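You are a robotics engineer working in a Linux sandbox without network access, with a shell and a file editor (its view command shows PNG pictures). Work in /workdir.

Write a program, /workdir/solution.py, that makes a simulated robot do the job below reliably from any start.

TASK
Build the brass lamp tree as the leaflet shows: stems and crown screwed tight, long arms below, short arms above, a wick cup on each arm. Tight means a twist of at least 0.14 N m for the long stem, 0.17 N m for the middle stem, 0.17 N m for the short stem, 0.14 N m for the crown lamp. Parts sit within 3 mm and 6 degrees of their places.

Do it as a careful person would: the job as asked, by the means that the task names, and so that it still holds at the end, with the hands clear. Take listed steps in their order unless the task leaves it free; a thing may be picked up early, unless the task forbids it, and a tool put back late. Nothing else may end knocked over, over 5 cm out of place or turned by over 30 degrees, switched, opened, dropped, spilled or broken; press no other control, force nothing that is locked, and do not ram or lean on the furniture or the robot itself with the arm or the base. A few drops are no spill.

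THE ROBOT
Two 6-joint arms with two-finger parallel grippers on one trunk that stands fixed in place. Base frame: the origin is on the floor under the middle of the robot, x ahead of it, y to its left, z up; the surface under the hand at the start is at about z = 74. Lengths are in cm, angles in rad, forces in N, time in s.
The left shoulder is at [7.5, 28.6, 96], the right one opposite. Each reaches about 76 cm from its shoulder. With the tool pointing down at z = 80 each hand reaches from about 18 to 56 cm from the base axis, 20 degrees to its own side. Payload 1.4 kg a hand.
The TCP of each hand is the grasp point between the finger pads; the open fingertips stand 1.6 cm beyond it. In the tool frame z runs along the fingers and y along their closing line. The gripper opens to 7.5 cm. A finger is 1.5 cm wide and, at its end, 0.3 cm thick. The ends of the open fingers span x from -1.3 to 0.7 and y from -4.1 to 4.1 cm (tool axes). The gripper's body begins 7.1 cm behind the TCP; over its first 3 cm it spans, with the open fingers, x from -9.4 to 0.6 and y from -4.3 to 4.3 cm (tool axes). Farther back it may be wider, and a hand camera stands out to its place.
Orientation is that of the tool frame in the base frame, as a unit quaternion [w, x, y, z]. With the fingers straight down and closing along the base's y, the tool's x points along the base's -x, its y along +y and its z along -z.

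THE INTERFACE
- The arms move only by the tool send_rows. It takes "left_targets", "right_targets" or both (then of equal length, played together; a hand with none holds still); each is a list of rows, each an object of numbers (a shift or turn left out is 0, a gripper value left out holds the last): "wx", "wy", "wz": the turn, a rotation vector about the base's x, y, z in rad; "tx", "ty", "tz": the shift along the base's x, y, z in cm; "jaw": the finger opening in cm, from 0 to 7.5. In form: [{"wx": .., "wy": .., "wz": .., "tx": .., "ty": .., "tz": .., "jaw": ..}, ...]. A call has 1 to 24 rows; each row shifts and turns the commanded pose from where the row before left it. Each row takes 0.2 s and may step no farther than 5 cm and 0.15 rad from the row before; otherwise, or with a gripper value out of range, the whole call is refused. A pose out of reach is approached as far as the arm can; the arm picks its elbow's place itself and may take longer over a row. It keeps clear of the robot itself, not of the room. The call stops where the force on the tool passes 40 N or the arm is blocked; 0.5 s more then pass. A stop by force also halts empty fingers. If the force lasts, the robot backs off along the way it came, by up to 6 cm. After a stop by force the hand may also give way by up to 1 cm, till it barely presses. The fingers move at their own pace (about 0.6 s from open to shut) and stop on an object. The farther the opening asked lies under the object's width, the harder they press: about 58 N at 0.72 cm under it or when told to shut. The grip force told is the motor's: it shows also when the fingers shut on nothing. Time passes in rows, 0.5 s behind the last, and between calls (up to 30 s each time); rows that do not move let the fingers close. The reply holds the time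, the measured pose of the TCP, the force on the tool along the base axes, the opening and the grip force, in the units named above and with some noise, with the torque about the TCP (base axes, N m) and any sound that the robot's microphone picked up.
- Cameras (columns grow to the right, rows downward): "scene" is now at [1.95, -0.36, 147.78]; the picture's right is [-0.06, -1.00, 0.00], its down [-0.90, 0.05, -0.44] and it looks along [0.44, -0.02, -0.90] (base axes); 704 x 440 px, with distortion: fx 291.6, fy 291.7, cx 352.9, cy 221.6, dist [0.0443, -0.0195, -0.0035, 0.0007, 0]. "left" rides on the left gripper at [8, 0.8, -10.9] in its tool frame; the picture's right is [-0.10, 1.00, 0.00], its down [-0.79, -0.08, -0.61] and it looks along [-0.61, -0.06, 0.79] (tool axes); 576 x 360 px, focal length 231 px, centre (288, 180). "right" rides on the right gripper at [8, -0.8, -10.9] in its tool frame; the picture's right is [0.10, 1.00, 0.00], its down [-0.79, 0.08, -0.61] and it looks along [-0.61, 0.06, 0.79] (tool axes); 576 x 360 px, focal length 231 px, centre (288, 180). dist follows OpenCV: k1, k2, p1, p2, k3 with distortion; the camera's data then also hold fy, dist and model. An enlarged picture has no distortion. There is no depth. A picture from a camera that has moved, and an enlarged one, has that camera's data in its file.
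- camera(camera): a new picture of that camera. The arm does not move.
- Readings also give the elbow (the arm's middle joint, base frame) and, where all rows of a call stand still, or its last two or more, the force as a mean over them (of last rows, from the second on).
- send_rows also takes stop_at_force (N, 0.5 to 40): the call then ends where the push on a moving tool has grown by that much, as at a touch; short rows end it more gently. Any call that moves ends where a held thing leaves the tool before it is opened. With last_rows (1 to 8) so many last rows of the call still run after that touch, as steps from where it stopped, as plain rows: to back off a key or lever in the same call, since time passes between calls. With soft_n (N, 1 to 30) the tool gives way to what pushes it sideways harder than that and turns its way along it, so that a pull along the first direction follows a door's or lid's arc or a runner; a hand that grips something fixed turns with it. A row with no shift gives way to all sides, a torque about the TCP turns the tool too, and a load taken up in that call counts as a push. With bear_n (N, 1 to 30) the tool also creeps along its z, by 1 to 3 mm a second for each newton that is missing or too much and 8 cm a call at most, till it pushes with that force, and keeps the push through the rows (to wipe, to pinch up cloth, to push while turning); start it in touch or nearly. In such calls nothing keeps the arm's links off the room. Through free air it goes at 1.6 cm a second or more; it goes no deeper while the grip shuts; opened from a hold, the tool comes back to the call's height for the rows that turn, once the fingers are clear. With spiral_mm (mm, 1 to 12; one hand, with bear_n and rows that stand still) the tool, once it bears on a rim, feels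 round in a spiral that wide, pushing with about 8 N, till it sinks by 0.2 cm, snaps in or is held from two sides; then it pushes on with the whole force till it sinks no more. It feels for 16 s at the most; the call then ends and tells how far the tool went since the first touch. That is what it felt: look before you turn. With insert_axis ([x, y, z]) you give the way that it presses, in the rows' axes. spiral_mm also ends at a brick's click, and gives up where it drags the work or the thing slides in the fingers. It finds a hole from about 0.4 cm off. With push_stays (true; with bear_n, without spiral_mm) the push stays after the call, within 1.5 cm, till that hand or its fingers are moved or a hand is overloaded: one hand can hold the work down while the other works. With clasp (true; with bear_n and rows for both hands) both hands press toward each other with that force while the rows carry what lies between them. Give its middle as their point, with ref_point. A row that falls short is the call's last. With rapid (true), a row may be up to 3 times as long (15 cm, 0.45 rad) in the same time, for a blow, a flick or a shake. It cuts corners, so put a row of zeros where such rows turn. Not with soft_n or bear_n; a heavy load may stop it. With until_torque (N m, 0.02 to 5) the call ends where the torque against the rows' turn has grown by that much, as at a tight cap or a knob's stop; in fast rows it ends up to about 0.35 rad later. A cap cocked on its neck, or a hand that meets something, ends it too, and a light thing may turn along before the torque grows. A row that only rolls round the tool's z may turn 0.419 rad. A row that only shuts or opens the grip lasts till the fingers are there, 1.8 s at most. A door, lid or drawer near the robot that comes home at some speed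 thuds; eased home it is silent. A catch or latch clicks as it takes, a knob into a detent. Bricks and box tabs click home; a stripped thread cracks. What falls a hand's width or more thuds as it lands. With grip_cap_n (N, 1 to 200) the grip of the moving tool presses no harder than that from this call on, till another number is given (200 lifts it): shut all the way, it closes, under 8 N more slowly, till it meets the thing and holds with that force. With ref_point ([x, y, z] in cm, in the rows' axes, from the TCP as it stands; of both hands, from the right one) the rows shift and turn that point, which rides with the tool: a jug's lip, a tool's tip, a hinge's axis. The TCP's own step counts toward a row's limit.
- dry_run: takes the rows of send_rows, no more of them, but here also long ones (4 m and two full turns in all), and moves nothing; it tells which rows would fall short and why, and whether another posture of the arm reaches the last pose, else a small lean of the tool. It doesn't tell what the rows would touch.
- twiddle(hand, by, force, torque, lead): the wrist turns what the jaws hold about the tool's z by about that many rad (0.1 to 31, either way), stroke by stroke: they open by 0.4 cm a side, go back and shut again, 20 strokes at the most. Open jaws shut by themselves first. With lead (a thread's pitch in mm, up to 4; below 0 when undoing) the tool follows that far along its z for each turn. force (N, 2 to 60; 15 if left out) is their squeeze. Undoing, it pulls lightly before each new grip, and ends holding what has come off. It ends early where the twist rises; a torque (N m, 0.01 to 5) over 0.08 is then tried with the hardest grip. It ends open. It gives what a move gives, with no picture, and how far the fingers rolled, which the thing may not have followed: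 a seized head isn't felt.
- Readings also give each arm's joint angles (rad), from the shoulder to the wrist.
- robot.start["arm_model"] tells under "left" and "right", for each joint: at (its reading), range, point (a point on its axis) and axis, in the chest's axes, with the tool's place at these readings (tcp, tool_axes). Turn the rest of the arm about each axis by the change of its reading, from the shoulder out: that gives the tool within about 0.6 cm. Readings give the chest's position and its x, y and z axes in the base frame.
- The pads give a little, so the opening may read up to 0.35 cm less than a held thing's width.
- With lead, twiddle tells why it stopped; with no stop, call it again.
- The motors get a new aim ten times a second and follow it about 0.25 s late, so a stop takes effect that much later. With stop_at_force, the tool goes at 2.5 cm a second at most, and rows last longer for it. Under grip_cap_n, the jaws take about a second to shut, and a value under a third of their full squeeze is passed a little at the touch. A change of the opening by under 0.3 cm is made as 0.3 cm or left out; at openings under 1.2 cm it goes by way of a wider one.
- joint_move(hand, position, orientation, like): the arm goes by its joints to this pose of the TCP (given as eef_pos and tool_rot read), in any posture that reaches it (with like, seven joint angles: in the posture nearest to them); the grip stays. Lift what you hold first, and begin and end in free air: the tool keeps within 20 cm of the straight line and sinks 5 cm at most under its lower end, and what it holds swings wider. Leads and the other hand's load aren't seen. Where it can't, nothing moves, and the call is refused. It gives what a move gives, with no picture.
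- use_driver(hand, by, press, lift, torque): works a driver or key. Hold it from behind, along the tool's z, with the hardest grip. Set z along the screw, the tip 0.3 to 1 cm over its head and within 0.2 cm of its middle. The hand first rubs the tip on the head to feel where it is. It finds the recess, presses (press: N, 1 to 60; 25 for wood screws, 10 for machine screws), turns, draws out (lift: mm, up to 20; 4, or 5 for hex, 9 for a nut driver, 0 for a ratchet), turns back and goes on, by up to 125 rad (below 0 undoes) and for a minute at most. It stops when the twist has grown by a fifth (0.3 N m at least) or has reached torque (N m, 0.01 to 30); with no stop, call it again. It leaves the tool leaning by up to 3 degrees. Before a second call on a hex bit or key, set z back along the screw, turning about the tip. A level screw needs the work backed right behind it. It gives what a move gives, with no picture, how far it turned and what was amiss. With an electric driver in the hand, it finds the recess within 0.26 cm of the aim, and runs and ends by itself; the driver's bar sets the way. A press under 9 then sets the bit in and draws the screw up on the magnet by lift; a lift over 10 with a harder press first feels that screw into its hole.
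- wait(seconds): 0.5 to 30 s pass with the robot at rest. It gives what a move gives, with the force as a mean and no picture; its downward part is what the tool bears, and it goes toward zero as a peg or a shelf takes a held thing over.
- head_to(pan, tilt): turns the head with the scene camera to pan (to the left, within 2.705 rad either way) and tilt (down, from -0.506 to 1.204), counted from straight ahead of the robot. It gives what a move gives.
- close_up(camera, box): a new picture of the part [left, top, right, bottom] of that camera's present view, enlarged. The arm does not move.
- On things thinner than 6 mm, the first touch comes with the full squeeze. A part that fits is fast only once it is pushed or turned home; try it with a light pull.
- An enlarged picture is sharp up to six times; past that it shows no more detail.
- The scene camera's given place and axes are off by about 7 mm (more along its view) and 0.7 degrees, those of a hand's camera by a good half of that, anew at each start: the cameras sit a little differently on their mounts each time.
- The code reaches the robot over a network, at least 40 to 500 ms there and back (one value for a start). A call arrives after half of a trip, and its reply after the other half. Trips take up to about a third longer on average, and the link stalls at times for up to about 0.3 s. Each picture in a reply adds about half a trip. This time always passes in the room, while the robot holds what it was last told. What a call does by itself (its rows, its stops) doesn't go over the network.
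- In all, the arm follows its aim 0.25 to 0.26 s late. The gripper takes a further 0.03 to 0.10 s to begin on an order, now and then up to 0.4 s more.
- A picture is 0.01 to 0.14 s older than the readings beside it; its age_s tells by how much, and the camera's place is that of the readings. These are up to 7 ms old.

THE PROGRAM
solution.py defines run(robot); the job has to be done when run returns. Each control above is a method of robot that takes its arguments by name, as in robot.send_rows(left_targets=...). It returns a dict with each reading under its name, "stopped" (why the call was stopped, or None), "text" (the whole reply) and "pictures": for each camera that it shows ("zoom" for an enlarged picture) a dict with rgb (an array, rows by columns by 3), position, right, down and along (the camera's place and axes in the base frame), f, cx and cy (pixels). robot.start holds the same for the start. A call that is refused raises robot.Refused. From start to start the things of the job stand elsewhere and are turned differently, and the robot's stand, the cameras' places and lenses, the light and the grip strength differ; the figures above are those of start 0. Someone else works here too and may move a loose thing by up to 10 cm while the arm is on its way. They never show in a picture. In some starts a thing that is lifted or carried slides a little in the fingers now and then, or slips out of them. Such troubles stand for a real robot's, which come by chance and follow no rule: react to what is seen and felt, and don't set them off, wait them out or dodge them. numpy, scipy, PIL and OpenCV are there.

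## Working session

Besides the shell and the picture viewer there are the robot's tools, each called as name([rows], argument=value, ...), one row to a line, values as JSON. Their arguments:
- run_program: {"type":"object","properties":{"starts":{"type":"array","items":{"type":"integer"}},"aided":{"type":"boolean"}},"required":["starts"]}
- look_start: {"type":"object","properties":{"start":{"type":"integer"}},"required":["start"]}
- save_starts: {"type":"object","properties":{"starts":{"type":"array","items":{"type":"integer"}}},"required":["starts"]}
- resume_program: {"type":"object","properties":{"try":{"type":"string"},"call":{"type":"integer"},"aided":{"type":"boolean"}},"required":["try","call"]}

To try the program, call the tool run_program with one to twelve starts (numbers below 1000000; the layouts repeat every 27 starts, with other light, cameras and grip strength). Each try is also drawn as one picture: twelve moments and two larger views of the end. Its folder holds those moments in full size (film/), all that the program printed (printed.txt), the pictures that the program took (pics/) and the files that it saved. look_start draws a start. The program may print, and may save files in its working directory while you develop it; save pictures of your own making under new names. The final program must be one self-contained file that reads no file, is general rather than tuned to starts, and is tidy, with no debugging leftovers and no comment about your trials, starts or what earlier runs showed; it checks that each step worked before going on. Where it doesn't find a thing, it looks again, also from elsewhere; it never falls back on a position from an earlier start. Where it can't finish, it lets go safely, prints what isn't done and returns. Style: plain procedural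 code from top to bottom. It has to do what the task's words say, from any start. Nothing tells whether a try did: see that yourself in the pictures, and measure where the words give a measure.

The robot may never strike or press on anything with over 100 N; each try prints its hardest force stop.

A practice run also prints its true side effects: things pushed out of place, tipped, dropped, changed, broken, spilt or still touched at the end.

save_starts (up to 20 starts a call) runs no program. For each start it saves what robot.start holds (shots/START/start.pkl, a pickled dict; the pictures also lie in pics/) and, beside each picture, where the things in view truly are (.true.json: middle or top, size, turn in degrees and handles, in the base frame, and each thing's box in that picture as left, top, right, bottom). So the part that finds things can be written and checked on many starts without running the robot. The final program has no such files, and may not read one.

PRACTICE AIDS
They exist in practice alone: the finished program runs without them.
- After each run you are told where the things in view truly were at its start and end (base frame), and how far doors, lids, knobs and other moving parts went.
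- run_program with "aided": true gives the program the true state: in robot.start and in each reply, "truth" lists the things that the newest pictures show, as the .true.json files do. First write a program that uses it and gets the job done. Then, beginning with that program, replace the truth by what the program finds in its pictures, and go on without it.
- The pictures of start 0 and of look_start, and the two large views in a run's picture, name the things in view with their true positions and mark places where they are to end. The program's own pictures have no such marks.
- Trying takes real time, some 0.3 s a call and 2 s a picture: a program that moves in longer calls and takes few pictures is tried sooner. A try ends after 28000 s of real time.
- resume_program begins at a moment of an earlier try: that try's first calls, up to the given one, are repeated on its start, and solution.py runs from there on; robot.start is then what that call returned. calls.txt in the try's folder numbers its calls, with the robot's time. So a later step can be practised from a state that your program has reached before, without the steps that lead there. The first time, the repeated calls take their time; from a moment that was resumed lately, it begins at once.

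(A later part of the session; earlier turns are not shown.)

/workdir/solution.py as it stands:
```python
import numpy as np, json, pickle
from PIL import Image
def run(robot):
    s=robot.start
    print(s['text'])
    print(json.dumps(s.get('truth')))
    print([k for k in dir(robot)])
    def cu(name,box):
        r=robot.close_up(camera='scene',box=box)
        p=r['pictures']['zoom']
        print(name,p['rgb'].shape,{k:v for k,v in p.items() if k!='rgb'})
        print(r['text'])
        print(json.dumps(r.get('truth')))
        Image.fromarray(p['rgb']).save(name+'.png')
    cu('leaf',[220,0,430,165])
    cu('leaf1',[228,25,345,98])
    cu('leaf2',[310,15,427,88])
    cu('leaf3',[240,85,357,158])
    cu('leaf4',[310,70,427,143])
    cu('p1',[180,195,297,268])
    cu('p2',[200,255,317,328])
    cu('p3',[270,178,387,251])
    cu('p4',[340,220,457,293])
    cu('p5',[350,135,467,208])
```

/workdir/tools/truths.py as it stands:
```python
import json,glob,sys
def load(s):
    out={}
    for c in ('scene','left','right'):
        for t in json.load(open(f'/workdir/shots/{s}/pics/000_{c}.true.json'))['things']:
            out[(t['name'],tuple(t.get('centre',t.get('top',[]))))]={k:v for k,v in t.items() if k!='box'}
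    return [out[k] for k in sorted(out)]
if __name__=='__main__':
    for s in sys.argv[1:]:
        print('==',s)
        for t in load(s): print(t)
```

View /workdir/pics/m.png

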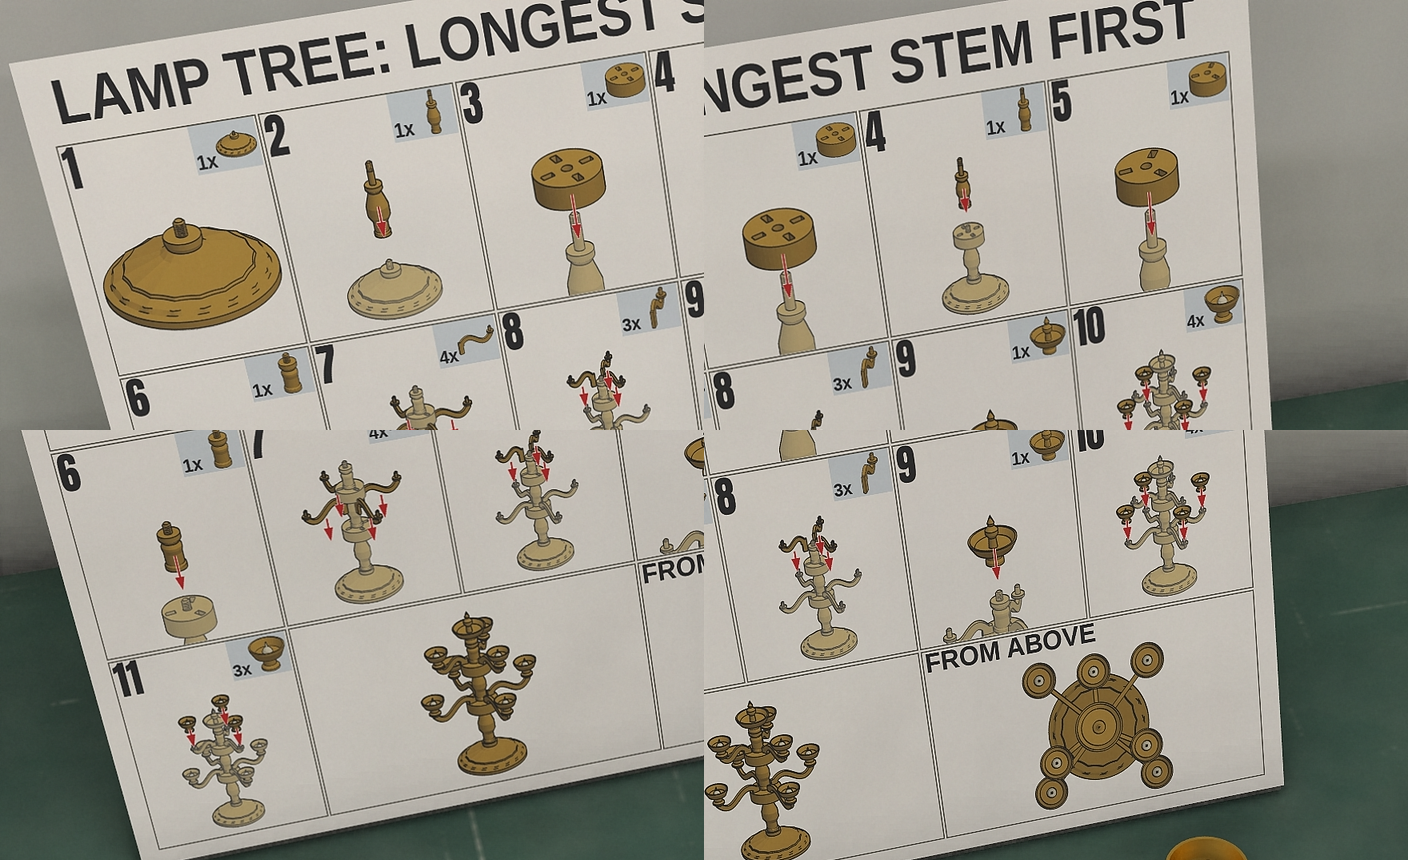

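View /workdir/pics/m2.png

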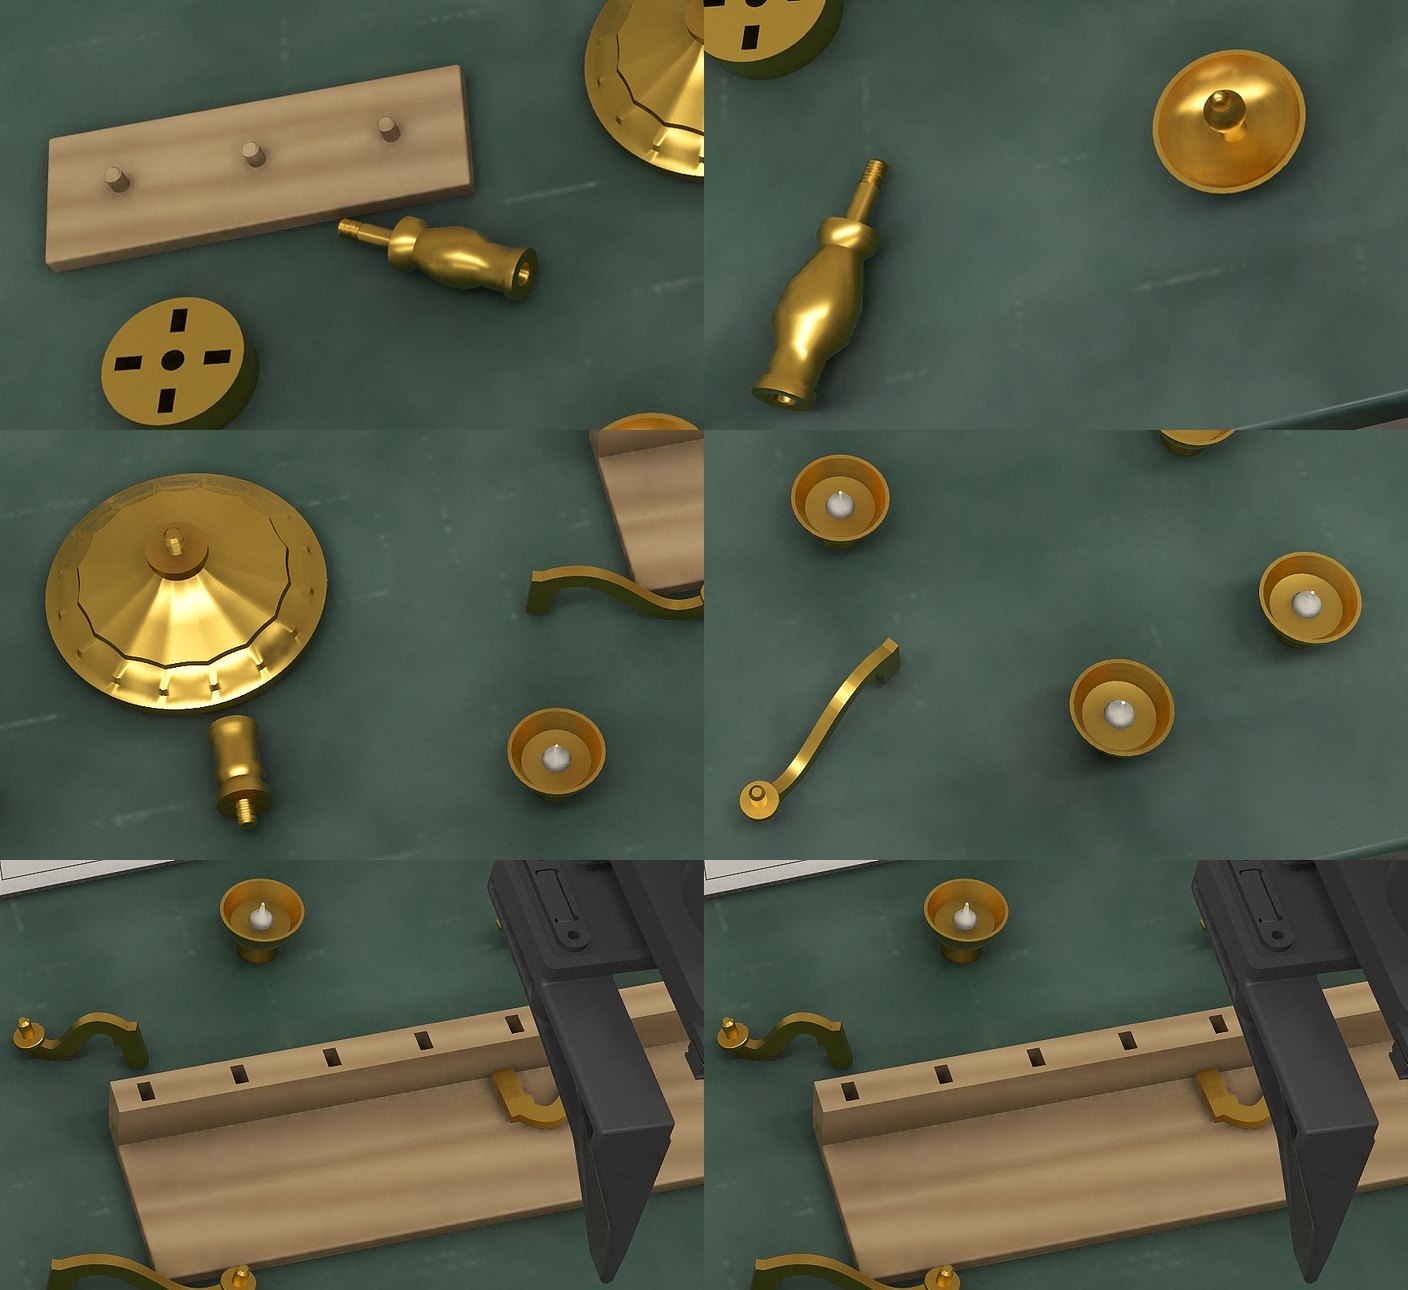

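```bash
cd /workdir; python3 -c "
import sys; sys.path.insert(0,'tools')
from truths import load
import numpy as np,pickle
for s in range(27):
    T=load(s)
    d=pickle.load(open(f'shots/{s}/start.pkl','rb'))
    f=[t['centre'] for t in T if t['name']=='lamp foot']
    c=np.array([t['centre'] for t in T])
    reach=np.minimum(np.hypot(c[:,0]-6,c[:,1]-30),np.hypot(c[:,0]-6,c[:,1]+30))
    print(s,len(T),f,'x',c[:,0].min(),c[:,0].max(),'y',c[:,1].min(),c[:,1].max(),'reach %.0f %.0f'%(reach.min(),reach.max()),[(t['name'][0],t['tilt'],t['centre'][2]) for t in T if (t['tilt'],t['centre'][2]) not in ((6,75.4),(15,75.2),(0,75.4),(0,76.4),(0,74.9))], set(t['name'] for t in T)-{'lamp foot','wick cup','long lamp arm','short lamp arm','four-slot hub','three-slot hub'}, d['pictures']['scene']['f'],d['pictures']['left']['f'],d['pictures']['scene'].get('model'))
"
```

```text
0 16 [[54.7, 0.5, 76.4]] x 28.6 66.9 y -44.8 27.1 reach 26 64 [('l', 14, 75.7), ('l', 90, 75.0), ('s', 90, 75.0)] set() 291.6 231.3 radial
1 16 [[52.5, -8.9, 76.4]] x 29.2 68.4 y -50.9 39.1 reach 25 67 [] set() 298.7 231.3 radial
2 16 [[42.1, 27.8, 76.4]] x 38.6 69.0 y -48.9 27.8 reach 34 67 [] set() 308.6 231.3 radial
3 16 [[40.3, 9.7, 76.4]] x 23.1 58.7 y -42.6 42.4 reach 18 56 [('s', 90, 75.0), ('s', 90, 75.3)] set() 283.8 231.3 radial
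4 16 [[43.4, -5.0, 76.4]] x 31.9 67.8 y -54.6 22.2 reach 26 63 [('l', 2, 75.9), ('l', 6, 76.2)] set() 326.8 231.3 radial
5 16 [[47.7, -0.8, 76.4]] x 28.5 67.9 y -50.0 36.6 reach 23 62 [('l', 6, 76.2), ('l', 90, 74.5)] set() 300.5 231.3 radial
6 16 [[52.6, 1.8, 76.4]] x 25.1 70.1 y -53.2 24.7 reach 21 65 [('s', 90, 75.3)] set() 339.8 231.3 radial
7 16 [[57.5, -5.0, 76.4]] x 35.2 70.2 y -55.8 23.1 reach 30 67 [('l', 2, 75.9), ('s', 90, 74.5)] set() 289.7 231.3 radial
8 16 [[53.2, -5.2, 76.4]] x 31.8 68.4 y -56.3 13.2 reach 29 66 [('s', 77, 75.1)] set() 278.7 231.3 radial
9 16 [[51.5, 2.8, 76.4]] x 31.7 69.8 y -42.0 20.0 reach 28 68 [('l', 90, 74.5), ('l', 2, 75.9)] set() 290.8 231.3 radial
10 16 [[41.1, -6.6, 76.4]] x 28.1 65.5 y -48.4 11.9 reach 24 63 [('l', 94, 74.9), ('l', 96, 75.3)] {'long stem'} 274.9 231.3 radial
11 16 [[46.2, 5.5, 76.4]] x 25.5 64.4 y -47.7 20.8 reach 25 60 [('l', 14, 75.7), ('s', 15, 76.0), ('s', 90, 74.5)] set() 292.4 231.3 radial
12 16 [[58.7, 17.1, 76.4]] x 36.8 73.5 y -35.0 34.9 reach 34 72 [('l', 71, 74.7)] set() 283.2 231.3 radial
13 16 [[48.7, 3.7, 76.4]] x 33.0 79.0 y -46.3 17.9 reach 32 73 [('s', 94, 75.4)] set() 325.5 231.3 radial
14 16 [[50.6, 3.4, 76.4]] x 36.6 77.6 y -38.5 30.5 reach 32 72 [('l', 7, 76.2), ('s', 15, 76.0)] set() 313.1 231.3 radial
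15 16 [[44.3, -12.4, 76.4]] x 22.2 63.7 y -58.2 14.4 reach 17 58 [('l', 90, 74.5), ('s', 90, 75.3)] set() 348.1 231.3 radial
16 16 [[50.8, 5.6, 76.4]] x 31.1 68.6 y -47.1 42.0 reach 25 69 [('l', 6, 76.2), ('s', 79, 75.1), ('s', 15, 76.0)] set() 336.9 231.3 radial
17 16 [[60.5, 9.5, 76.4]] x 32.8 68.7 y -41.7 28.2 reach 27 66 [] set() 277.1 231.3 radial
18 16 [[59.7, 9.1, 76.4]] x 37.8 72.9 y -40.7 48.2 reach 36 72 [('l', 2, 75.9)] set() 298.9 231.3 radial
19 16 [[29.8, 9.7, 76.4]] x 25.6 60.1 y -53.7 32.0 reach 20 56 [] set() 320.8 231.3 radial
20 16 [[51.5, 4.2, 76.4]] x 23.6 57.4 y -48.4 16.4 reach 22 54 [('s', 90, 75.3)] set() 311.6 231.3 radial
21 16 [[46.5, 1.0, 76.4]] x 33.1 67.9 y -56.4 31.3 reach 32 67 [] set() 274.4 231.3 radial
22 16 [[54.2, -12.9, 76.4]] x 29.1 68.9 y -60.7 10.3 reach 24 66 [('l', 14, 75.7), ('l', 6, 76.2)] set() 284.1 231.3 radial
23 16 [[53.4, -9.6, 76.4]] x 30.1 75.2 y -54.4 9.0 reach 27 70 [('s', 90, 74.5)] set() 279.9 231.3 radial
24 16 [[45.5, 1.0, 76.4]] x 28.5 64.3 y -46.5 29.7 reach 25 58 [('l', 2, 77.1), ('s', 90, 75.3), ('s', 90, 75.3)] set() 348.8 231.3 radial
25 16 [[46.7, 7.4, 76.4]] x 26.1 64.1 y -39.4 44.6 reach 21 62 [('l', 2, 75.9), ('s', 3, 75.7), ('s', 90, 75.3)] set() 321.1 231.3 radial
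26 16 [[48.2, 12.1, 76.4]] x 28.9 64.1 y -35.9 33.9 reach 26 63 [('s', 74, 75.1)] set() 268.8 231.3 radial
```

View /workdir/runs/003_start6/film.png

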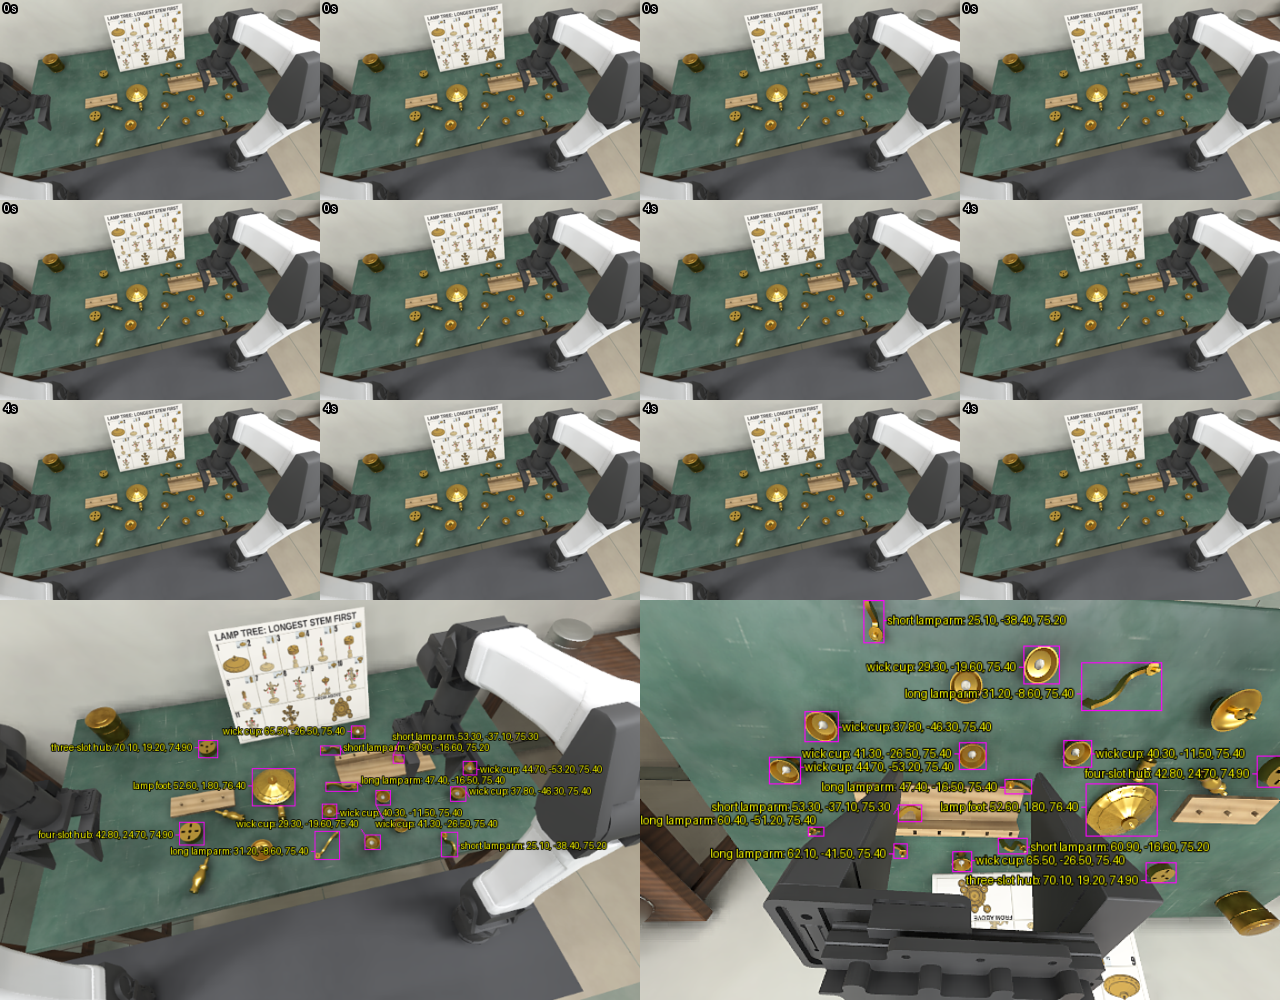

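```bash
cd /workdir; python3 -c "
import numpy as np,pickle,json
np.set_printoptions(precision=4,suppress=True,linewidth=200)
for s in (0,1,6,12):
  d=pickle.load(open(f'shots/{s}/start.pkl','rb'))
  for h in ('left','right'):
    m=d['arm_model'][h]; P=np.array(m['point']);A=np.array(m['axis']);q=np.array(m['at']);R=np.array(m['tool_axes']).T
    u=P[1]-P[0];u[2]=0;r0=np.linalg.norm(u);n=A[1];u=np.cross(n,[0,0,1])
    def pl(p): return np.array([(p-P[1])@u,(p-P[1])[2],(p-P[1])@n])
    e,w=pl(P[3]),pl(P[4])
    t=np.linalg.lstsq(np.c_[A[5],-A[6]],P[6]-P[5],rcond=None)[0];W=P[5]+t[0]*A[5];Wp=pl(W)
    a1=np.arctan2(e[0],e[1]);a2=np.arctan2(*(w-e)[:2]);a3=np.arctan2(*(Wp-w)[:2])
    print(s,h,P[0],'az',round(np.arctan2(u[1],u[0]),4),q[0],'L',np.array([r0,np.linalg.norm(e),np.linalg.norm(w-e),np.linalg.norm(Wp-w),Wp[2]]),'off',np.array([a1-q[1],a2-a1-q[3],a3-a2-q[4]]),'tcp',R.T@(m['tcp']-W),'yaw',round(np.arcsin(R[:,2]@n),4),round(q[5]-np.pi/2,4), 'roll',round(np.arcsin(R[:,1]@u),4),q[6])
"; grep -o '{"name": "long stem[^}]*}' shots/10/pics/*.true.json
```

```text
0 left [ 6.   30.   -4.09] az -0.7472 0.74718 L [ 2.0026 26.3992 25.2241  7.3987  0.0029] off [-0.0001 -0.2399  0.2395] tcp [ 4.404   0.0011 16.6292] yaw -0.014 -0.014 roll -0.729 0.7292
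0 right [  6.   -30.    -4.09] az 0.5292 0.52918 L [ 2.0032 26.4001 25.2184  7.398   0.0013] off [ 0.     -0.2402 -6.043 ] tcp [ 4.4033  0.0019 16.6363] yaw 0.0141 -0.0141 roll 0.5145 0.51452
1 left [ 6.   30.   -4.09] az -0.8309 0.83095 L [ 2.0032 26.3961 25.2266  7.3974  0.0011] off [-0.0001 -0.2401  0.2401] tcp [ 4.4027  0.0018 16.6337] yaw 0.0101 0.0101 roll -0.8149 0.81472
1 right [  6.   -30.    -4.09] az -0.9958 -0.99588 L [ 2.0026 26.4002 25.2241  7.4048 -0.006 ] off [-0.     -0.2401  0.2408] tcp [ 4.392  -0.0048 16.6229] yaw -0.0102 0.0101 roll -0.9821 -0.98245
6 left [ 6.   30.   -4.09] az 0.241 -0.24103 L [ 1.9985 26.4028 25.2237  7.3995  0.002 ] off [ 0.0003 -0.2403 -6.0429] tcp [ 4.3997 -0.0016 16.6263] yaw 0.0112 0.0112 roll 0.2287 -0.22846
6 right [  6.   -30.    -4.09] az 0.0254 0.02548 L [ 2.0006 26.3966 25.2291  7.3999  0.0054] off [-0.0001 -0.2401  0.2397] tcp [ 4.4014 -0.0069 16.6303] yaw 0.0047 -0.0047 roll 0.0202 0.02025
12 left [ 6.   30.   -4.09] az -0.3427 0.34278 L [ 1.9958 26.404  25.2229  7.3998 -0.0012] off [ 0.0003 -0.2404  0.2408] tcp [ 4.403   0.002  16.6319] yaw 0.0135 0.0134 roll -0.3357 0.33563
12 right [  6.   -30.    -4.09] az 0.4772 0.47717 L [ 2.0037 26.4008 25.2226  7.3947  0.0031] off [-0.0001 -0.24    0.24  ] tcp [ 4.3998 -0.0041 16.6345] yaw 0.0157 -0.0157 roll 0.4683 0.46845
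shots/10/pics/000_left.true.json:{"name": "long stem", "centre": [46.4, 2.6, 75.3], "size": [2.8, 2.8, 9.2], "yaw": -147.0, "tilt": 96, "foot_top_z": [72.9, 77.7], "box": [96, 168, 136, 189]}
shots/10/pics/000_right.true.json:{"name": "long stem", "centre": [46.4, 2.6, 75.3], "size": [2.8, 2.8, 9.2], "yaw": -147.0, "tilt": 96, "foot_top_z": [72.9, 77.7], "box": [416, 197, 475, 214]}
shots/10/pics/000_scene.true.json:{"name": "long stem", "centre": [46.4, 2.6, 75.3], "size": [2.8, 2.8, 9.2], "yaw": -147.0, "tilt": 96, "foot_top_z": [72.9, 77.7], "box": [256, 227, 285, 249]}
```

```bash
cd /workdir; mkdir -p src exp; cat > exp/kin.py <<'E'
import numpy as np, json, pickle, time
import cv2
from scipy.spatial.transform import Rotation
np.set_printoptions(precision=3,suppress=True,linewidth=200)
SIDE={'left':1,'right':-1}
def rot(v): return Rotation.from_rotvec(np.asarray(v,float)).as_matrix()
def rotvec(R): return Rotation.from_matrix(R).as_rotvec()
def rx(a): return rot([a,0,0])
def ry(a): return rot([0,a,0])
def rz(a): return rot([0,0,a])
def pose(R=None,p=(0,0,0)):
    T=np.eye(4)
    if R is not None: T[:3,:3]=R
    T[:3,3]=p
    return T
def fk(hand,q):
    az,a,b,c,yaw,roll=q
    r=2+26.4*np.sin(a)+25.224*np.sin(a+b-0.2402)+7.4*np.sin(a+b+c)
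    z=96+26.4*np.cos(a)+25.224*np.cos(a+b-0.2402)+7.4*np.cos(a+b+c)
    R=rz(az)@ry(a+b+c)@rx(-yaw)@rz(roll)
    return pose(R,np.array([6+r*np.cos(az),30*SIDE[hand]+r*np.sin(az),z])+R@[4.4,0,16.63])
def ik(hand,T):
    R=T[:3,:3];W=T[:3,3]-R@[4.4,0,16.63]-[6,30*SIDE[hand],96]
    az=np.arctan2(W[1],W[0]);M=rz(-az)@R
    yaw=np.arcsin(M[1,2]);pit=np.arctan2(M[0,2],M[2,2])%(2*np.pi);roll=np.arctan2(M[1,0],M[1,1])
    r=np.hypot(W[0],W[1])-2-7.4*np.sin(pit);z=W[2]-7.4*np.cos(pit)
    e=np.arccos((r*r+z*z-26.4**2-25.224**2)/(2*26.4*25.224))
    a=np.arctan2(r,z)-np.arctan2(25.224*np.sin(e),26.4+25.224*np.cos(e))
    return np.array([az,a,e+0.2402,pit-a-e-0.2402,yaw,roll])
def rq(r,h):
    j=r[h+'_joint angles'];s=SIDE[h]
    return np.array([-s*j[0],j[1],j[3],j[4],s*(j[5]-np.pi/2),-s*j[6]])
def rT(r,h):
    w,x,y,z=r[h+'_tool_rot']
    return pose(Rotation.from_quat([x,y,z,w]).as_matrix(),r[h+'_eef_pos'])
CMD={}
def row(A,B,jaw=None):
    w=rotvec(B[:3,:3]@A[:3,:3].T);t=B[:3,3]-A[:3,3]
    d=dict(wx=float(w[0]),wy=float(w[1]),wz=float(w[2]),tx=float(t[0]),ty=float(t[1]),tz=float(t[2]))
    if jaw is not None: d['jaw']=float(jaw)
    return d
def follow(robot,h,Ts,jaw=None,**k):
    for i in range(0,len(Ts),24):
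        rows=[]
        for T in Ts[i:i+24]:
            rows.append(row(CMD[h],T,jaw));CMD[h]=T
        r=robot.send_rows(**{h+'_targets':rows},**k)
        if r['stopped']: print('STOP',r['stopped']);break
    return r
def jmove(robot,h,q1,jaw=None):
    q0=ik(h,CMD[h]);n=1
    while True:
        Ts=[fk(h,q0+(q1-q0)*i/n) for i in range(n+1)]
        if all(np.linalg.norm(b[:3,3]-a[:3,3])<4.5 and np.linalg.norm(rotvec(b[:3,:3]@a[:3,:3].T))<0.14 for a,b in zip(Ts,Ts[1:])): break
        n+=1
    return follow(robot,h,Ts[1:],jaw)
def lmove(robot,h,T,jaw=None,step=2.5,**k):
    A=CMD[h];w=rotvec(T[:3,:3]@A[:3,:3].T);t=T[:3,3]-A[:3,3]
    n=int(max(np.linalg.norm(t)/step,np.linalg.norm(w)/0.12))+1
    return follow(robot,h,[pose(rot(w*i/n)@A[:3,:3],A[:3,3]+t*i/n) for i in range(1,n+1)],jaw,**k)
def begin(robot):
    for h in SIDE: CMD[h]=rT(robot.start,h)
def park(robot,h):
    return jmove(robot,h,np.array([SIDE[h]*1.5,0.0,1.55,1.3,0,0]))
E
cat > exp/e1.py <<'E'
def run(robot):
    begin(robot)
    t0=time.time()
    for h in SIDE:
        print(rq(robot.start,h),ik(h,CMD[h]))
        r=park(robot,h)
        print(r['text'],list(r['pictures']),r.keys(),time.time()-t0)
    h='right'
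    def rep(tag,r):
        T=rT(r,h)
        print(tag,r['clock'],'cmd',CMD[h][:3,3],'err',T[:3,3]-CMD[h][:3,3],'dq',(ik(h,T)-ik(h,CMD[h]))*1000,'F',r[h+'_contact_force'],'%.1f'%(time.time()-t0))
    T0=pose(ry(np.pi),[45,-15,90])
    rep('go',jmove(robot,h,ik(h,T0)))
    for i in range(2): rep('wait',robot.wait(seconds=2))
    for i in range(2): rep('zero',lmove(robot,h,CMD[h]))
    for ax in range(3):
        for sg in (1,-1):
            for i in range(8):
                T=CMD[h].copy();T[ax,3]+=0.15*sg
                rep('step%d%+d'%(ax,sg),lmove(robot,h,T))
    r=robot.dry_run(right_targets=[dict(tx=40)])
    print(r)
E
cat exp/kin.py exp/e1.py > solution.py
```

```text
(no output)
```

run_program(starts=[6])

```text
start 6: the program ran to its end; ended at 61 s after 56 calls; force stops 0; side effects: none; picture: runs/004_start6/film.png
truly, at the start (base frame, cm): lamp foot middle [52.6, 1.8, 76.4], turned 140.0 degrees; four-slot hub middle [42.8, 24.7, 74.9], turned 126.0 degrees; long lamp arm middle [62.1, -41.5, 75.4], turned 76.0 degrees; wick cup middle [40.3, -11.5, 75.4], turned 54.0 degrees; long lamp arm middle [47.4, -16.5, 75.4], turned -105.0 degrees; wick cup middle [41.3, -26.5, 75.4], turned 43.0 degrees; long lamp arm middle [31.2, -8.6, 75.4], turned 127.0 degrees; wick cup middle [29.3, -19.6, 75.4], turned -122.0 degrees; long lamp arm middle [60.4, -51.2, 75.4], turned -144.0 degrees; wick cup middle [44.7, -53.2, 75.4], turned 169.0 degrees; three-slot hub middle [70.1, 19.2, 74.9], turned -31.0 degrees; short lamp arm middle [60.9, -16.6, 75.2], turned 69.0 degrees; wick cup middle [37.8, -46.3, 75.4], turned 32.0 degrees; short lamp arm middle [53.3, -37.1, 75.3], turned -89.0 degrees; wick cup middle [65.5, -26.5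, 75.4], turned 43.0 degrees; short lamp arm middle [25.1, -38.4, 75.2], turned 3.0 degrees
truly, at the end (base frame, cm): lamp foot middle [52.6, 1.8, 76.4], turned 140.0 degrees; four-slot hub middle [42.8, 24.7, 74.9], turned 126.0 degrees; long lamp arm middle [62.1, -41.5, 75.4], turned 76.0 degrees; wick cup middle [40.3, -11.5, 75.4], turned 54.0 degrees; long lamp arm middle [47.4, -16.5, 75.4], turned -105.0 degrees; wick cup middle [41.3, -26.5, 75.4], turned 43.0 degrees; long lamp arm middle [31.2, -8.6, 75.4], turned 127.0 degrees; wick cup middle [29.3, -19.6, 75.4], turned -122.0 degrees; long lamp arm middle [60.4, -51.2, 75.4], turned -144.0 degrees; three-slot hub middle [70.1, 19.2, 74.9], turned -31.0 degrees; short lamp arm middle [60.9, -16.6, 75.2], turned 69.0 degrees; short lamp arm middle [53.3, -37.1, 75.3], turned -89.0 degrees; wick cup middle [65.5, -26.5, 75.4], turned 43.0 degrees; wick cup middle [32.0, -28.0, 75.4], turned -81.0 degrees; long stem middle [31.1, 22.3, 75.3], turned -100.0 degrees; middle stem middle [45.7, 14.7, 75.2], turned 60.0 degrees
3  0.43 -1.13] dq [ 7.867 34.283 -8.017 10.205 10.843  9.669] F [6.2, 2.8, -0.4] 35.4
step2+1 48.4 cmd [ 45.  -15.   90.3] err [-0.43  0.42 -1.28] dq [ 7.663 34.227 -1.967  4.213 10.836  9.466] F [7.6, 3.2, -0.9] 36.1
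step2+1 49.3 cmd [ 45.   -15.    90.45] err [-0.46  0.41 -1.42] dq [ 8.112 35.859  1.133  2.03   9.638  9.924] F [3.9, 2.6, -2.1] 36.7
step2+1 50.2 cmd [ 45.  -15.   90.6] err [-0.48  0.38 -1.56] dq [ 7.451 34.161  9.683 -4.825  9.651 11.263] F [-1.0, -0.3, -3.4] 37.3
step2+1 51.1 cmd [ 45.   -15.    90.75] err [-0.4   0.41 -1.55] dq [ 7.051 35.078  7.23  -5.839 10.85  10.853] F [-1.2, -0.5, -4.0] 38.0
step2+1 52.0 cmd [ 45.  -15.   90.9] err [-0.45  0.39 -1.63] dq [ 7.439 35.277 10.478 -6.736  9.651 11.251] F [-1.3, 0.5, -3.3] 38.8
step2+1 52.9 cmd [ 45.   -15.    91.05] err [-0.46  0.39 -1.78] dq [  7.511  34.652  17.527 -13.16    9.654  11.323] F [-1.3, 0.6, -3.7] 39.5
step2+1 53.8 cmd [ 45.  -15.   91.2] err [-0.52  0.35 -1.89] dq [  7.324  36.377  19.701 -12.621   9.104  11.126] F [-0.9, 1.1, -3.5] 40.1
step2-1 54.6 cmd [ 45.   -15.    91.05] err [-0.51  0.34 -1.74] dq [ 6.375 36.016 14.382 -7.601 10.946 10.141] F [0.5, 1.1, -2.0] 40.7
step2-1 55.5 cmd [ 45.  -15.   90.9] err [-0.49  0.33 -1.6 ] dq [ 6.265 34.558 10.983 -4.626 10.273 10.055] F [1.6, 1.5, -2.6] 41.4
step2-1 56.4 cmd [ 45.   -15.    90.75] err [-0.48  0.34 -1.45] dq [ 6.397 35.312  3.706  1.896 10.279 10.187] F [2.8, 2.6, -0.8] 42.1
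step2-1 57.3 cmd [ 45.  -15.   90.6] err [-0.47  0.35 -1.3 ] dq [ 6.768 33.588  0.38   5.058  9.625 10.58 ] F [5.0, 2.7, -0.5] 42.9
step2-1 58.2 cmd [ 45.   -15.    90.45] err [-0.45  0.35 -1.16] dq [ 6.624 34.591 -6.943 11.378  9.619 10.436] F [8.4, 2.8, 0.8] 43.6
step2-1 59.1 cmd [ 45.  -15.   90.3] err [-0.44  0.36 -1.02] dq [  6.755  35.22  -13.606  17.411   9.624  10.568] F [7.7, 4.7, -0.1] 44.2
step2-1 60.0 cmd [ 45.   -15.    90.15] err [-0.35  0.39 -0.9 ] dq [  6.522  34.526 -17.988  18.053  10.162  10.346] F [9.5, 4.5, 1.6] 44.9
step2-1 60.9 cmd [ 45. -15.  90.] err [-0.31  0.42 -0.82] dq [  7.084  34.62  -21.743  19.825   9.511  10.928] F [9.7, 3.8, 1.4] 45.6
{'stopped': None, 'text': 'right hand would fall short: row 1 (row 1: joint 4 at its end (1 is at the shoulder); short by 35.9 cm and 0.0 rad; no clear posture reaches the last pose from here)', 'right hand would fall short': 'row 1 (row 1: joint 4 at its end (1 is at the shoulder); short by 35.9 cm and 0.0 rad; no clear posture reaches the last pose from here)', 'pictures': {}}
```

```bash
cd /workdir; cut -c1-330 runs/004_start6/printed.txt | sed -n '20,78p'; ls runs/004_start6/pics | wc -l
```

```text
chest position: [-0.01, -0.01, 96.0]
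chest axes: [[1.0, 0.0, 0.0], [0.0, 1.0, 0.0], [0.0, 0.0, 1.0]]
head pan, tilt: [-0.22, 1.052] [] dict_keys(['stopped', 'text', 'clock', 'left_eef_pos', 'left_tool_rot', 'left_contact_force', 'left_wrist_torque', 'left_gripper_width', 'left_grip_force', 'left_joint angles', 'left_elbow', 'right_eef_pos', 'right_tool_rot', 'right_contact_force', 'right_wrist_torque', 'right_gripper_width', 'r
[0.026 0.11  1.707 1.323 0.005 0.021] [0.025 0.11  1.707 1.322 0.006 0.019]
clock: 5.7
left_eef_pos: [7.99, 59.03, 103.87]
left_tool_rot: [0.092, -0.672, 0.728, 0.094]
left_contact_force: [-0.3, -0.6, -3.5]
left_wrist_torque: [0.07, 0.06, -0.05]
left_gripper_width: 7.5
left_grip_force: 0.0
left_joint angles: [-1.496, 0.019, 0.0, 1.559, 1.299, 1.583, -0.005]
left_elbow: [6.19, 32.5, 122.4]
right_eef_pos: [7.62, -58.35, 103.31]
right_tool_rot: [0.08, 0.681, 0.723, -0.085]
right_contact_force: [0.3, -0.7, -2.8]
right_wrist_torque: [0.08, 0.01, -0.09]
right_gripper_width: 7.5
right_grip_force: 0.1
right_joint angles: [-1.506, 0.017, 0.0, 1.581, 1.309, 1.587, 0.003]
right_elbow: [6.18, -32.5, 122.4]
right joints allow a turn about the tool's z of: [2.094, -2.094]
chest position: [-0.02, -0.01, 96.0]
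chest axes: [[1.0, -0.0001, 0.0001], [0.0001, 1.0, 0.0], [-0.0001, 0.0, 1.0]]
head pan, tilt: [-0.22, 1.052] [] dict_keys(['stopped', 'text', 'clock', 'left_eef_pos', 'left_tool_rot', 'left_contact_force', 'left_wrist_torque', 'left_gripper_width', 'left_grip_force', 'left_joint angles', 'left_elbow', 'right_eef_pos', 'right_tool_rot', 'right_contact_force', 'right_wrist_torque', 'right_gripper_width', 'r
go 10.2 cmd [ 45. -15.  90.] err [-0.71  0.12  0.43] dq [  5.468 -28.423  33.224  -2.333  11.397 -16.545] F [-10.1, -2.2, -2.6] 7.6
wait 12.9 cmd [ 45. -15.  90.] err [-0.63  0.2   0.47] dq [  7.102 -25.124  25.596   0.712   8.865 -10.902] F [-9.7, -3.2, -2.4] 9.3
wait 15.6 cmd [ 45. -15.  90.] err [-0.62  0.2   0.48] dq [  7.029 -24.653  24.389   1.45    8.865 -10.976] F [-10.1, -3.8, -1.8] 11.2
zero 16.5 cmd [ 45. -15.  90.] err [-0.62  0.2   0.48] dq [  7.029 -24.653  24.389   1.45    8.865 -10.976] F [-9.6, -2.2, -2.2] 11.8
zero 17.4 cmd [ 45. -15.  90.] err [-0.62  0.2   0.48] dq [  7.029 -24.653  24.389   1.45    8.865 -10.976] F [-9.8, -3.5, -2.1] 12.4
step0+1 18.3 cmd [ 45.15 -15.    90.  ] err [-0.45  0.29  0.67] dq [  7.651 -30.939  25.805  -6.326   8.755 -10.298] F [-11.8, -2.9, -1.3] 13.1
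step0+1 19.3 cmd [ 45.3 -15.   90. ] err [-0.19  0.43  0.52] dq [  8.394 -21.343  14.654  -9.201   9.354  -9.531] F [-8.8, -3.0, -1.5] 14.0
step0+1 20.2 cmd [ 45.45 -15.    90.  ] err [-0.23  0.47  0.54] dq [  9.018 -26.062  21.895 -14.257  10.606  -8.883] F [-10.4, -4.1, -2.7] 14.7
step0+1 21.1 cmd [ 45.6 -15.   90. ] err [-0.18  0.49  0.59] dq [  9.091 -25.964  19.574 -13.927   9.958  -6.807] F [-10.9, -3.1, -2.1] 15.3
step0+1 22.0 cmd [ 45.75 -15.    90.  ] err [-0.24  0.49  0.56] dq [  9.253 -26.775  22.65  -14.291  10.621  -6.649] F [-10.0, -2.9, -3.2] 15.9
step0+1 22.9 cmd [ 45.9 -15.   90. ] err [-0.31  0.49  0.58] dq [  9.714 -30.646  28.802 -16.566  10.632  -6.187] F [-12.3, -2.9, -2.5] 16.5
step0+1 23.8 cmd [ 46.05 -15.    90.  ] err [-0.27  0.44  0.59] dq [  8.205 -29.879  27.238 -15.752  10.66   -5.697] F [-11.5, -2.2, -3.0] 17.2
step0+1 24.7 cmd [ 46.2 -15.   90. ] err [-0.14  0.51  0.58] dq [  8.734 -24.584  18.134 -13.842  10.008  -3.165] F [-11.3, -3.6, -2.6] 18.1
step0-1 25.7 cmd [ 46.05 -15.    90.  ] err [-0.02  0.49  0.59] dq [  7.52  -18.259   6.424  -8.456  10.012  -4.378] F [-7.4, -1.6, -2.5] 18.8
step0-1 26.6 cmd [ 45.9 -15.   90. ] err [0.15 0.5  0.6 ] dq [  6.557  -8.786 -10.802  -0.703  10.011  -5.342] F [0.7, 0.8, 1.1] 19.4
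step0-1 27.5 cmd [ 45.75 -15.    90.  ] err [0.07 0.43 0.39] dq [  5.253  -0.925 -14.796   5.545  11.333  -6.689] F [4.2, 1.8, 1.5] 20.0
step0-1 28.4 cmd [ 45.6 -15.   90. ] err [0.02 0.38 0.17] dq [  5.042   7.197 -19.078  10.557  10.111  -6.951] F [5.2, 1.6, 2.7] 20.7
step0-1 29.3 cmd [ 45.45 -15.    90.  ] err [-0.1   0.29 -0.05] dq [  3.602  12.581 -18.028  14.239  11.432  -8.448] F [6.9, 2.3, 1.9] 21.3
step0-1 30.2 cmd [ 45.3 -15.   90. ] err [-0.14  0.24 -0.28] dq [  3.311  21.269 -22.669  19.046  10.228  -8.779] F [8.0, 3.5, 2.0] 22.2
step0-1 31.1 cmd [ 45.15 -15.    90.  ] err [-0.2   0.19 -0.52] dq [  2.48   28.113 -23.544  21.291  10.916  -9.661] F [10.0, 2.7, 2.2] 22.8
step0-1 32.0 cmd [ 45. -15.  90.] err [-0.32  0.1  -0.99] dq [  1.699  35.037 -14.9    16.474  10.362 -10.49 ] F [11.2, 3.1, 2.0] 23.5
step1+1 32.9 cmd [ 45.   -14.85  90.  ] err [-0.32  0.06 -0.98] dq [  1.09   31.922 -10.274  13.045   9.803 -11.08 ] F [10.1, 2.9, 0.9] 24.2
step1+1 33.9 cmd [ 45.  -14.7  90. ] err [-0.37 -0.02 -0.98] dq [ -0.202  28.023  -3.445  10.097   9.865 -12.373] F [7.7, 3.2, 1.1] 24.9
step1+1 34.8 cmd [ 45.   -14.55  90.  ] err [-0.38 -0.15 -0.99] dq [ -3.219  27.498  -1.757  10.814  10.556 -13.412] F [4.8, 2.1, -1.3] 25.5
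step1+1 35.7 cmd [ 45.  -14.4  90. ] err [-0.39 -0.27 -0.99] dq [ -5.793  24.67    3.189   8.68   10.611 -13.986] F [4.1, 1.1, -1.3] 26.4
step1+1 36.6 cmd [ 45.   -14.25  90.  ] err [-0.4  -0.35 -0.98] dq [ -7.545  22.489   6.599   7.426  10.695 -13.74 ] F [3.4, 0.4, -0.9] 27.1
step1+1 37.5 cmd [ 45.  -14.1  90. ] err [-0.46 -0.38 -1.  ] dq [ -7.718  18.896  13.702   3.886  10.8   -13.915] F [-1.7, -1.6, -3.5] 27.7
step1+1 38.4 cmd [ 45.   -13.95  90.  ] err [-0.51 -0.44 -0.99] dq [ -8.565  15.179  19.836   1.444  10.88  -14.764] F [-2.1, -2.2, -2.2] 28.3
step1+1 39.3 cmd [ 45.  -13.8  90. ] err [-0.57 -0.41 -1.  ] dq [ -7.072  15.883  19.388   3.699   9.845 -13.264] F [-3.1, -1.9, -3.5] 29.0
step1-1 40.2 cmd [ 45.   -13.95  90.  ] err [-0.57 -0.25 -1.  ] dq [ -4.262  15.628  19.44    1.345  11.037 -10.463] F [-0.3, -0.7, -1.4] 29.6
step1-1 41.1 cmd [ 45.  -14.1  90. ] err [-0.55 -0.14 -1.  ] dq [-2.178 18.701 14.045  3.677 11.002 -8.379] F [-0.4, 0.0, -2.2] 30.5
step1-1 42.0 cmd [ 45.   -14.25  90.  ] err [-0.54 -0.01 -1.  ] dq [ 0.2   21.431  9.261  5.727 11.014 -4.001] F [-0.3, -0.1, -2.5] 31.2
step1-1 43.0 cmd [ 45.  -14.4  90. ] err [-0.53  0.08 -0.99] dq [ 1.772 23.383  5.462  7.581 10.996 -0.428] F [0.3, 1.1, -1.6] 31.8
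step1-1 43.9 cmd [ 45.   -14.55  90.  ] err [-0.51  0.14 -0.97] dq [ 3.532 26.268 -0.369 11.215  9.067  1.364] F [-0.7, 0.8, -2.8] 32.5
6
```

```bash
cd /workdir; cat >> exp/kin.py <<'E'
def jac(h,q):
    T=fk(h,q);J=np.zeros((6,6))
    for i in range(6):
        d=np.zeros(6);d[i]=1e-5;B=fk(h,q+d)
        J[:3,i]=(B[:3,3]-T[:3,3])/1e-5;J[3:,i]=rotvec(B[:3,:3]@T[:3,:3].T)/1e-5
    return J
def fuse(r,h):
    q=rq(r,h);T=rT(r,h);A=fk(h,q);J=jac(h,q)
    e=np.r_[T[:3,3]-A[:3,3],rotvec(T[:3,:3]@A[:3,:3].T),np.zeros(6)]
    w=np.r_[[1/0.007]*3,[1/0.0007]*3,[1/0.0004]*6]
    return q+np.linalg.lstsq(np.vstack([J,np.eye(6)])*w[:,None],e*w,rcond=None)[0]
def both(robot,Q,**k):
    a={}
    for h,qs in Q.items():
        rows=[]
        for q in qs:
            T=fk(h,q);rows.append(row(CMD[h],T));CMD[h]=T
        a[h+'_targets']=rows
    return robot.send_rows(**a,**k)
E
cat > exp/e2.py <<'E'
def run(robot):
    begin(robot)
    Q={'left':ik('left',pose(ry(np.pi-0.6),[52,14,90])),'right':ik('right',pose(ry(np.pi),[42,-12,86]))}
    for h in SIDE: jmove(robot,h,Q[h])
    log=[]
    band=np.array([8,30,23,17,11,13])*1e-3
    for j in range(6):
        r=robot.wait(seconds=1)
        Q={h:fuse(r,h) for h in SIDE}
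        for sg in (1,-1):
            for h in SIDE: Q[h][j]=fuse(r,h)[j]+sg*band[j]*0.6
            for i in range(26):
                for h in SIDE: Q[h][j]+=sg*(0.0015 if j in (1,2) else 0.001)
                r=both(robot,{h:[Q[h]] for h in SIDE})
                log.append((j,sg,{h:(Q[h].copy(),fuse(r,h),r[h+'_contact_force'],r[h+'_wrist_torque']) for h in SIDE}))
    pickle.dump(log,open('log.pkl','wb'))
E
cat exp/kin.py exp/e2.py > solution.py; python3 -c "import matplotlib; print(matplotlib.__version__)"; which gcc cc g++; python3 -c "import numba"; python3 --version
```

```text
Python 3.13.15Traceback (most recent call last):
  File "<string>", line 1, in <module>
    import matplotlib; print(matplotlib.__version__)
    ^^^^^^^^^^^^^^^^^
ModuleNotFoundError: No module named 'matplotlib'
which: no gcc in (/usr/local/sbin:/usr/local/bin:/usr/sbin:/usr/bin:/sbin:/bin)
which: no cc in (/usr/local/sbin:/usr/local/bin:/usr/sbin:/usr/bin:/sbin:/bin)
which: no g++ in (/usr/local/sbin:/usr/local/bin:/usr/sbin:/usr/bin:/sbin:/bin)
Traceback (most recent call last):
  File "<string>", line 1, in <module>
    import numba
ModuleNotFoundError: No module named 'numba'
```

run_program(starts=[6,2])

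```text
start 6: the program ran to its end; ended at 300 s after 320 calls; force stops 0; side effects: none; picture: runs/005_start6/film.png
truly, at the start (base frame, cm): lamp foot middle [52.6, 1.8, 76.4], turned 140.0 degrees; four-slot hub middle [42.8, 24.7, 74.9], turned 126.0 degrees; long lamp arm middle [62.1, -41.5, 75.4], turned 76.0 degrees; wick cup middle [40.3, -11.5, 75.4], turned 54.0 degrees; long lamp arm middle [47.4, -16.5, 75.4], turned -105.0 degrees; wick cup middle [41.3, -26.5, 75.4], turned 43.0 degrees; long lamp arm middle [31.2, -8.6, 75.4], turned 127.0 degrees; wick cup middle [29.3, -19.6, 75.4], turned -122.0 degrees; long lamp arm middle [60.4, -51.2, 75.4], turned -144.0 degrees; wick cup middle [44.7, -53.2, 75.4], turned 169.0 degrees; three-slot hub middle [70.1, 19.2, 74.9], turned -31.0 degrees; short lamp arm middle [60.9, -16.6, 75.2], turned 69.0 degrees; wick cup middle [37.8, -46.3, 75.4], turned 32.0 degrees; short lamp arm middle [53.3, -37.1, 75.3], turned -89.0 degrees; wick cup middle [65.5, -26.5, 75.4], turned 43.0 degrees; short lamp arm middle [25.1, -38.4, 75.2], turned 3.0 degrees
truly, at the end (base frame, cm): lamp foot middle [52.6, 1.8, 76.4], turned 140.0 degrees; four-slot hub middle [42.8, 24.7, 74.9], turned 126.0 degrees; long lamp arm middle [62.1, -41.5, 75.4], turned 76.0 degrees; wick cup middle [40.3, -11.5, 75.4], turned 54.0 degrees; long lamp arm middle [47.4, -16.5, 75.4], turned -105.0 degrees; wick cup middle [41.3, -26.5, 75.4], turned 43.0 degrees; long lamp arm middle [31.2, -8.6, 75.4], turned 127.0 degrees; wick cup middle [29.3, -19.6, 75.4], turned -122.0 degrees; long lamp arm middle [60.4, -51.2, 75.4], turned -144.0 degrees; three-slot hub middle [70.1, 19.2, 74.9], turned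 -31.0 degrees; short lamp arm middle [60.9, -16.6, 75.2], turned 69.0 degrees; short lamp arm middle [53.3, -37.1, 75.3], turned -89.0 degrees; wick cup middle [65.5, -26.5, 75.4], turned 43.0 degrees; short lamp arm middle [25.1, -38.4, 75.2], turned 3.0 degrees; wick cup middle [32.0, -28.0, 75.4], turned -81.0 degrees; long stem middle [31.1, 22.3, 75.3], turned -100.0 degrees

start 2: the program ran to its end; ended at 272 s after 320 calls; force stops 0; side effects: none; picture: runs/005_start2/film.png
truly, at the start (base frame, cm): lamp foot middle [42.1, 27.8, 76.4], turned -146.0 degrees; four-slot hub middle [54.7, 9.8, 74.9], turned 90.0 degrees; long lamp arm middle [67.1, -31.5, 75.4], turned 39.0 degrees; wick cup middle [67.1, -1.7, 75.4], turned -30.0 degrees; long lamp arm middle [48.1, -44.1, 75.4], turned -144.0 degrees; wick cup middle [67.0, -22.2, 75.4], turned 129.0 degrees; long lamp arm middle [41.3, -10.1, 75.4], turned 135.0 degrees; wick cup middle [50.3, 1.5, 75.4], turned 140.0 degrees; long lamp arm middle [69.0, -9.0, 75.4], turned -139.0 degrees; wick cup middle [40.0, -34.3, 75.4], turned 2.0 degrees; three-slot hub middle [67.7, 13.6, 74.9], turned -97.0 degrees; short lamp arm middle [41.0, -24.2, 75.2], turned 6.0 degrees; wick cup middle [41.1, 1.0, 75.4], turned 42.0 degrees; short lamp arm middle [62.1, -48.9, 75.2], turned 51.0 degrees; wick cup middle [38.6, 7.9, 75.4], turned -171.0 degrees; short lamp arm middle [47.4, -35.9, 75.2], turned -169.0 degrees
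truly, at the end (base frame, cm): lamp foot middle [42.1, 27.8, 76.4], turned -146.0 degrees; four-slot hub middle [54.7, 9.8, 74.9], turned 90.0 degrees; long lamp arm middle [67.1, -31.5, 75.4], turned 39.0 degrees; wick cup middle [67.1, -1.7, 75.4], turned -30.0 degrees; long lamp arm middle [48.1, -44.1, 75.4], turned -144.0 degrees; wick cup middle [67.0, -22.2, 75.4], turned 129.0 degrees; long lamp arm middle [41.3, -10.1, 75.4], turned 135.0 degrees; wick cup middle [50.3, 1.5, 75.4], turned 140.0 degrees; long lamp arm middle [69.0, -9.0, 75.4], turned -139.0 degrees; wick cup middle [40.0, -34.3, 75.4], turned 2.0 degrees; three-slot hub middle [67.7, 13.6, 74.9], turned -97.0 degrees; short lamp arm middle [41.0, -24.2, 75.2], turned 6.0 degrees; wick cup middle [41.1, 1.0, 75.4], turned 42.0 degrees; short lamp arm middle [62.1, -48.9, 75.2], turned 51.0 degrees; wick cup middle [38.6, 7.9, 75.4], turned -171.0 degrees; short lamp arm middle [47.4, -35.9, 75.2], turned -169.0 degrees
```

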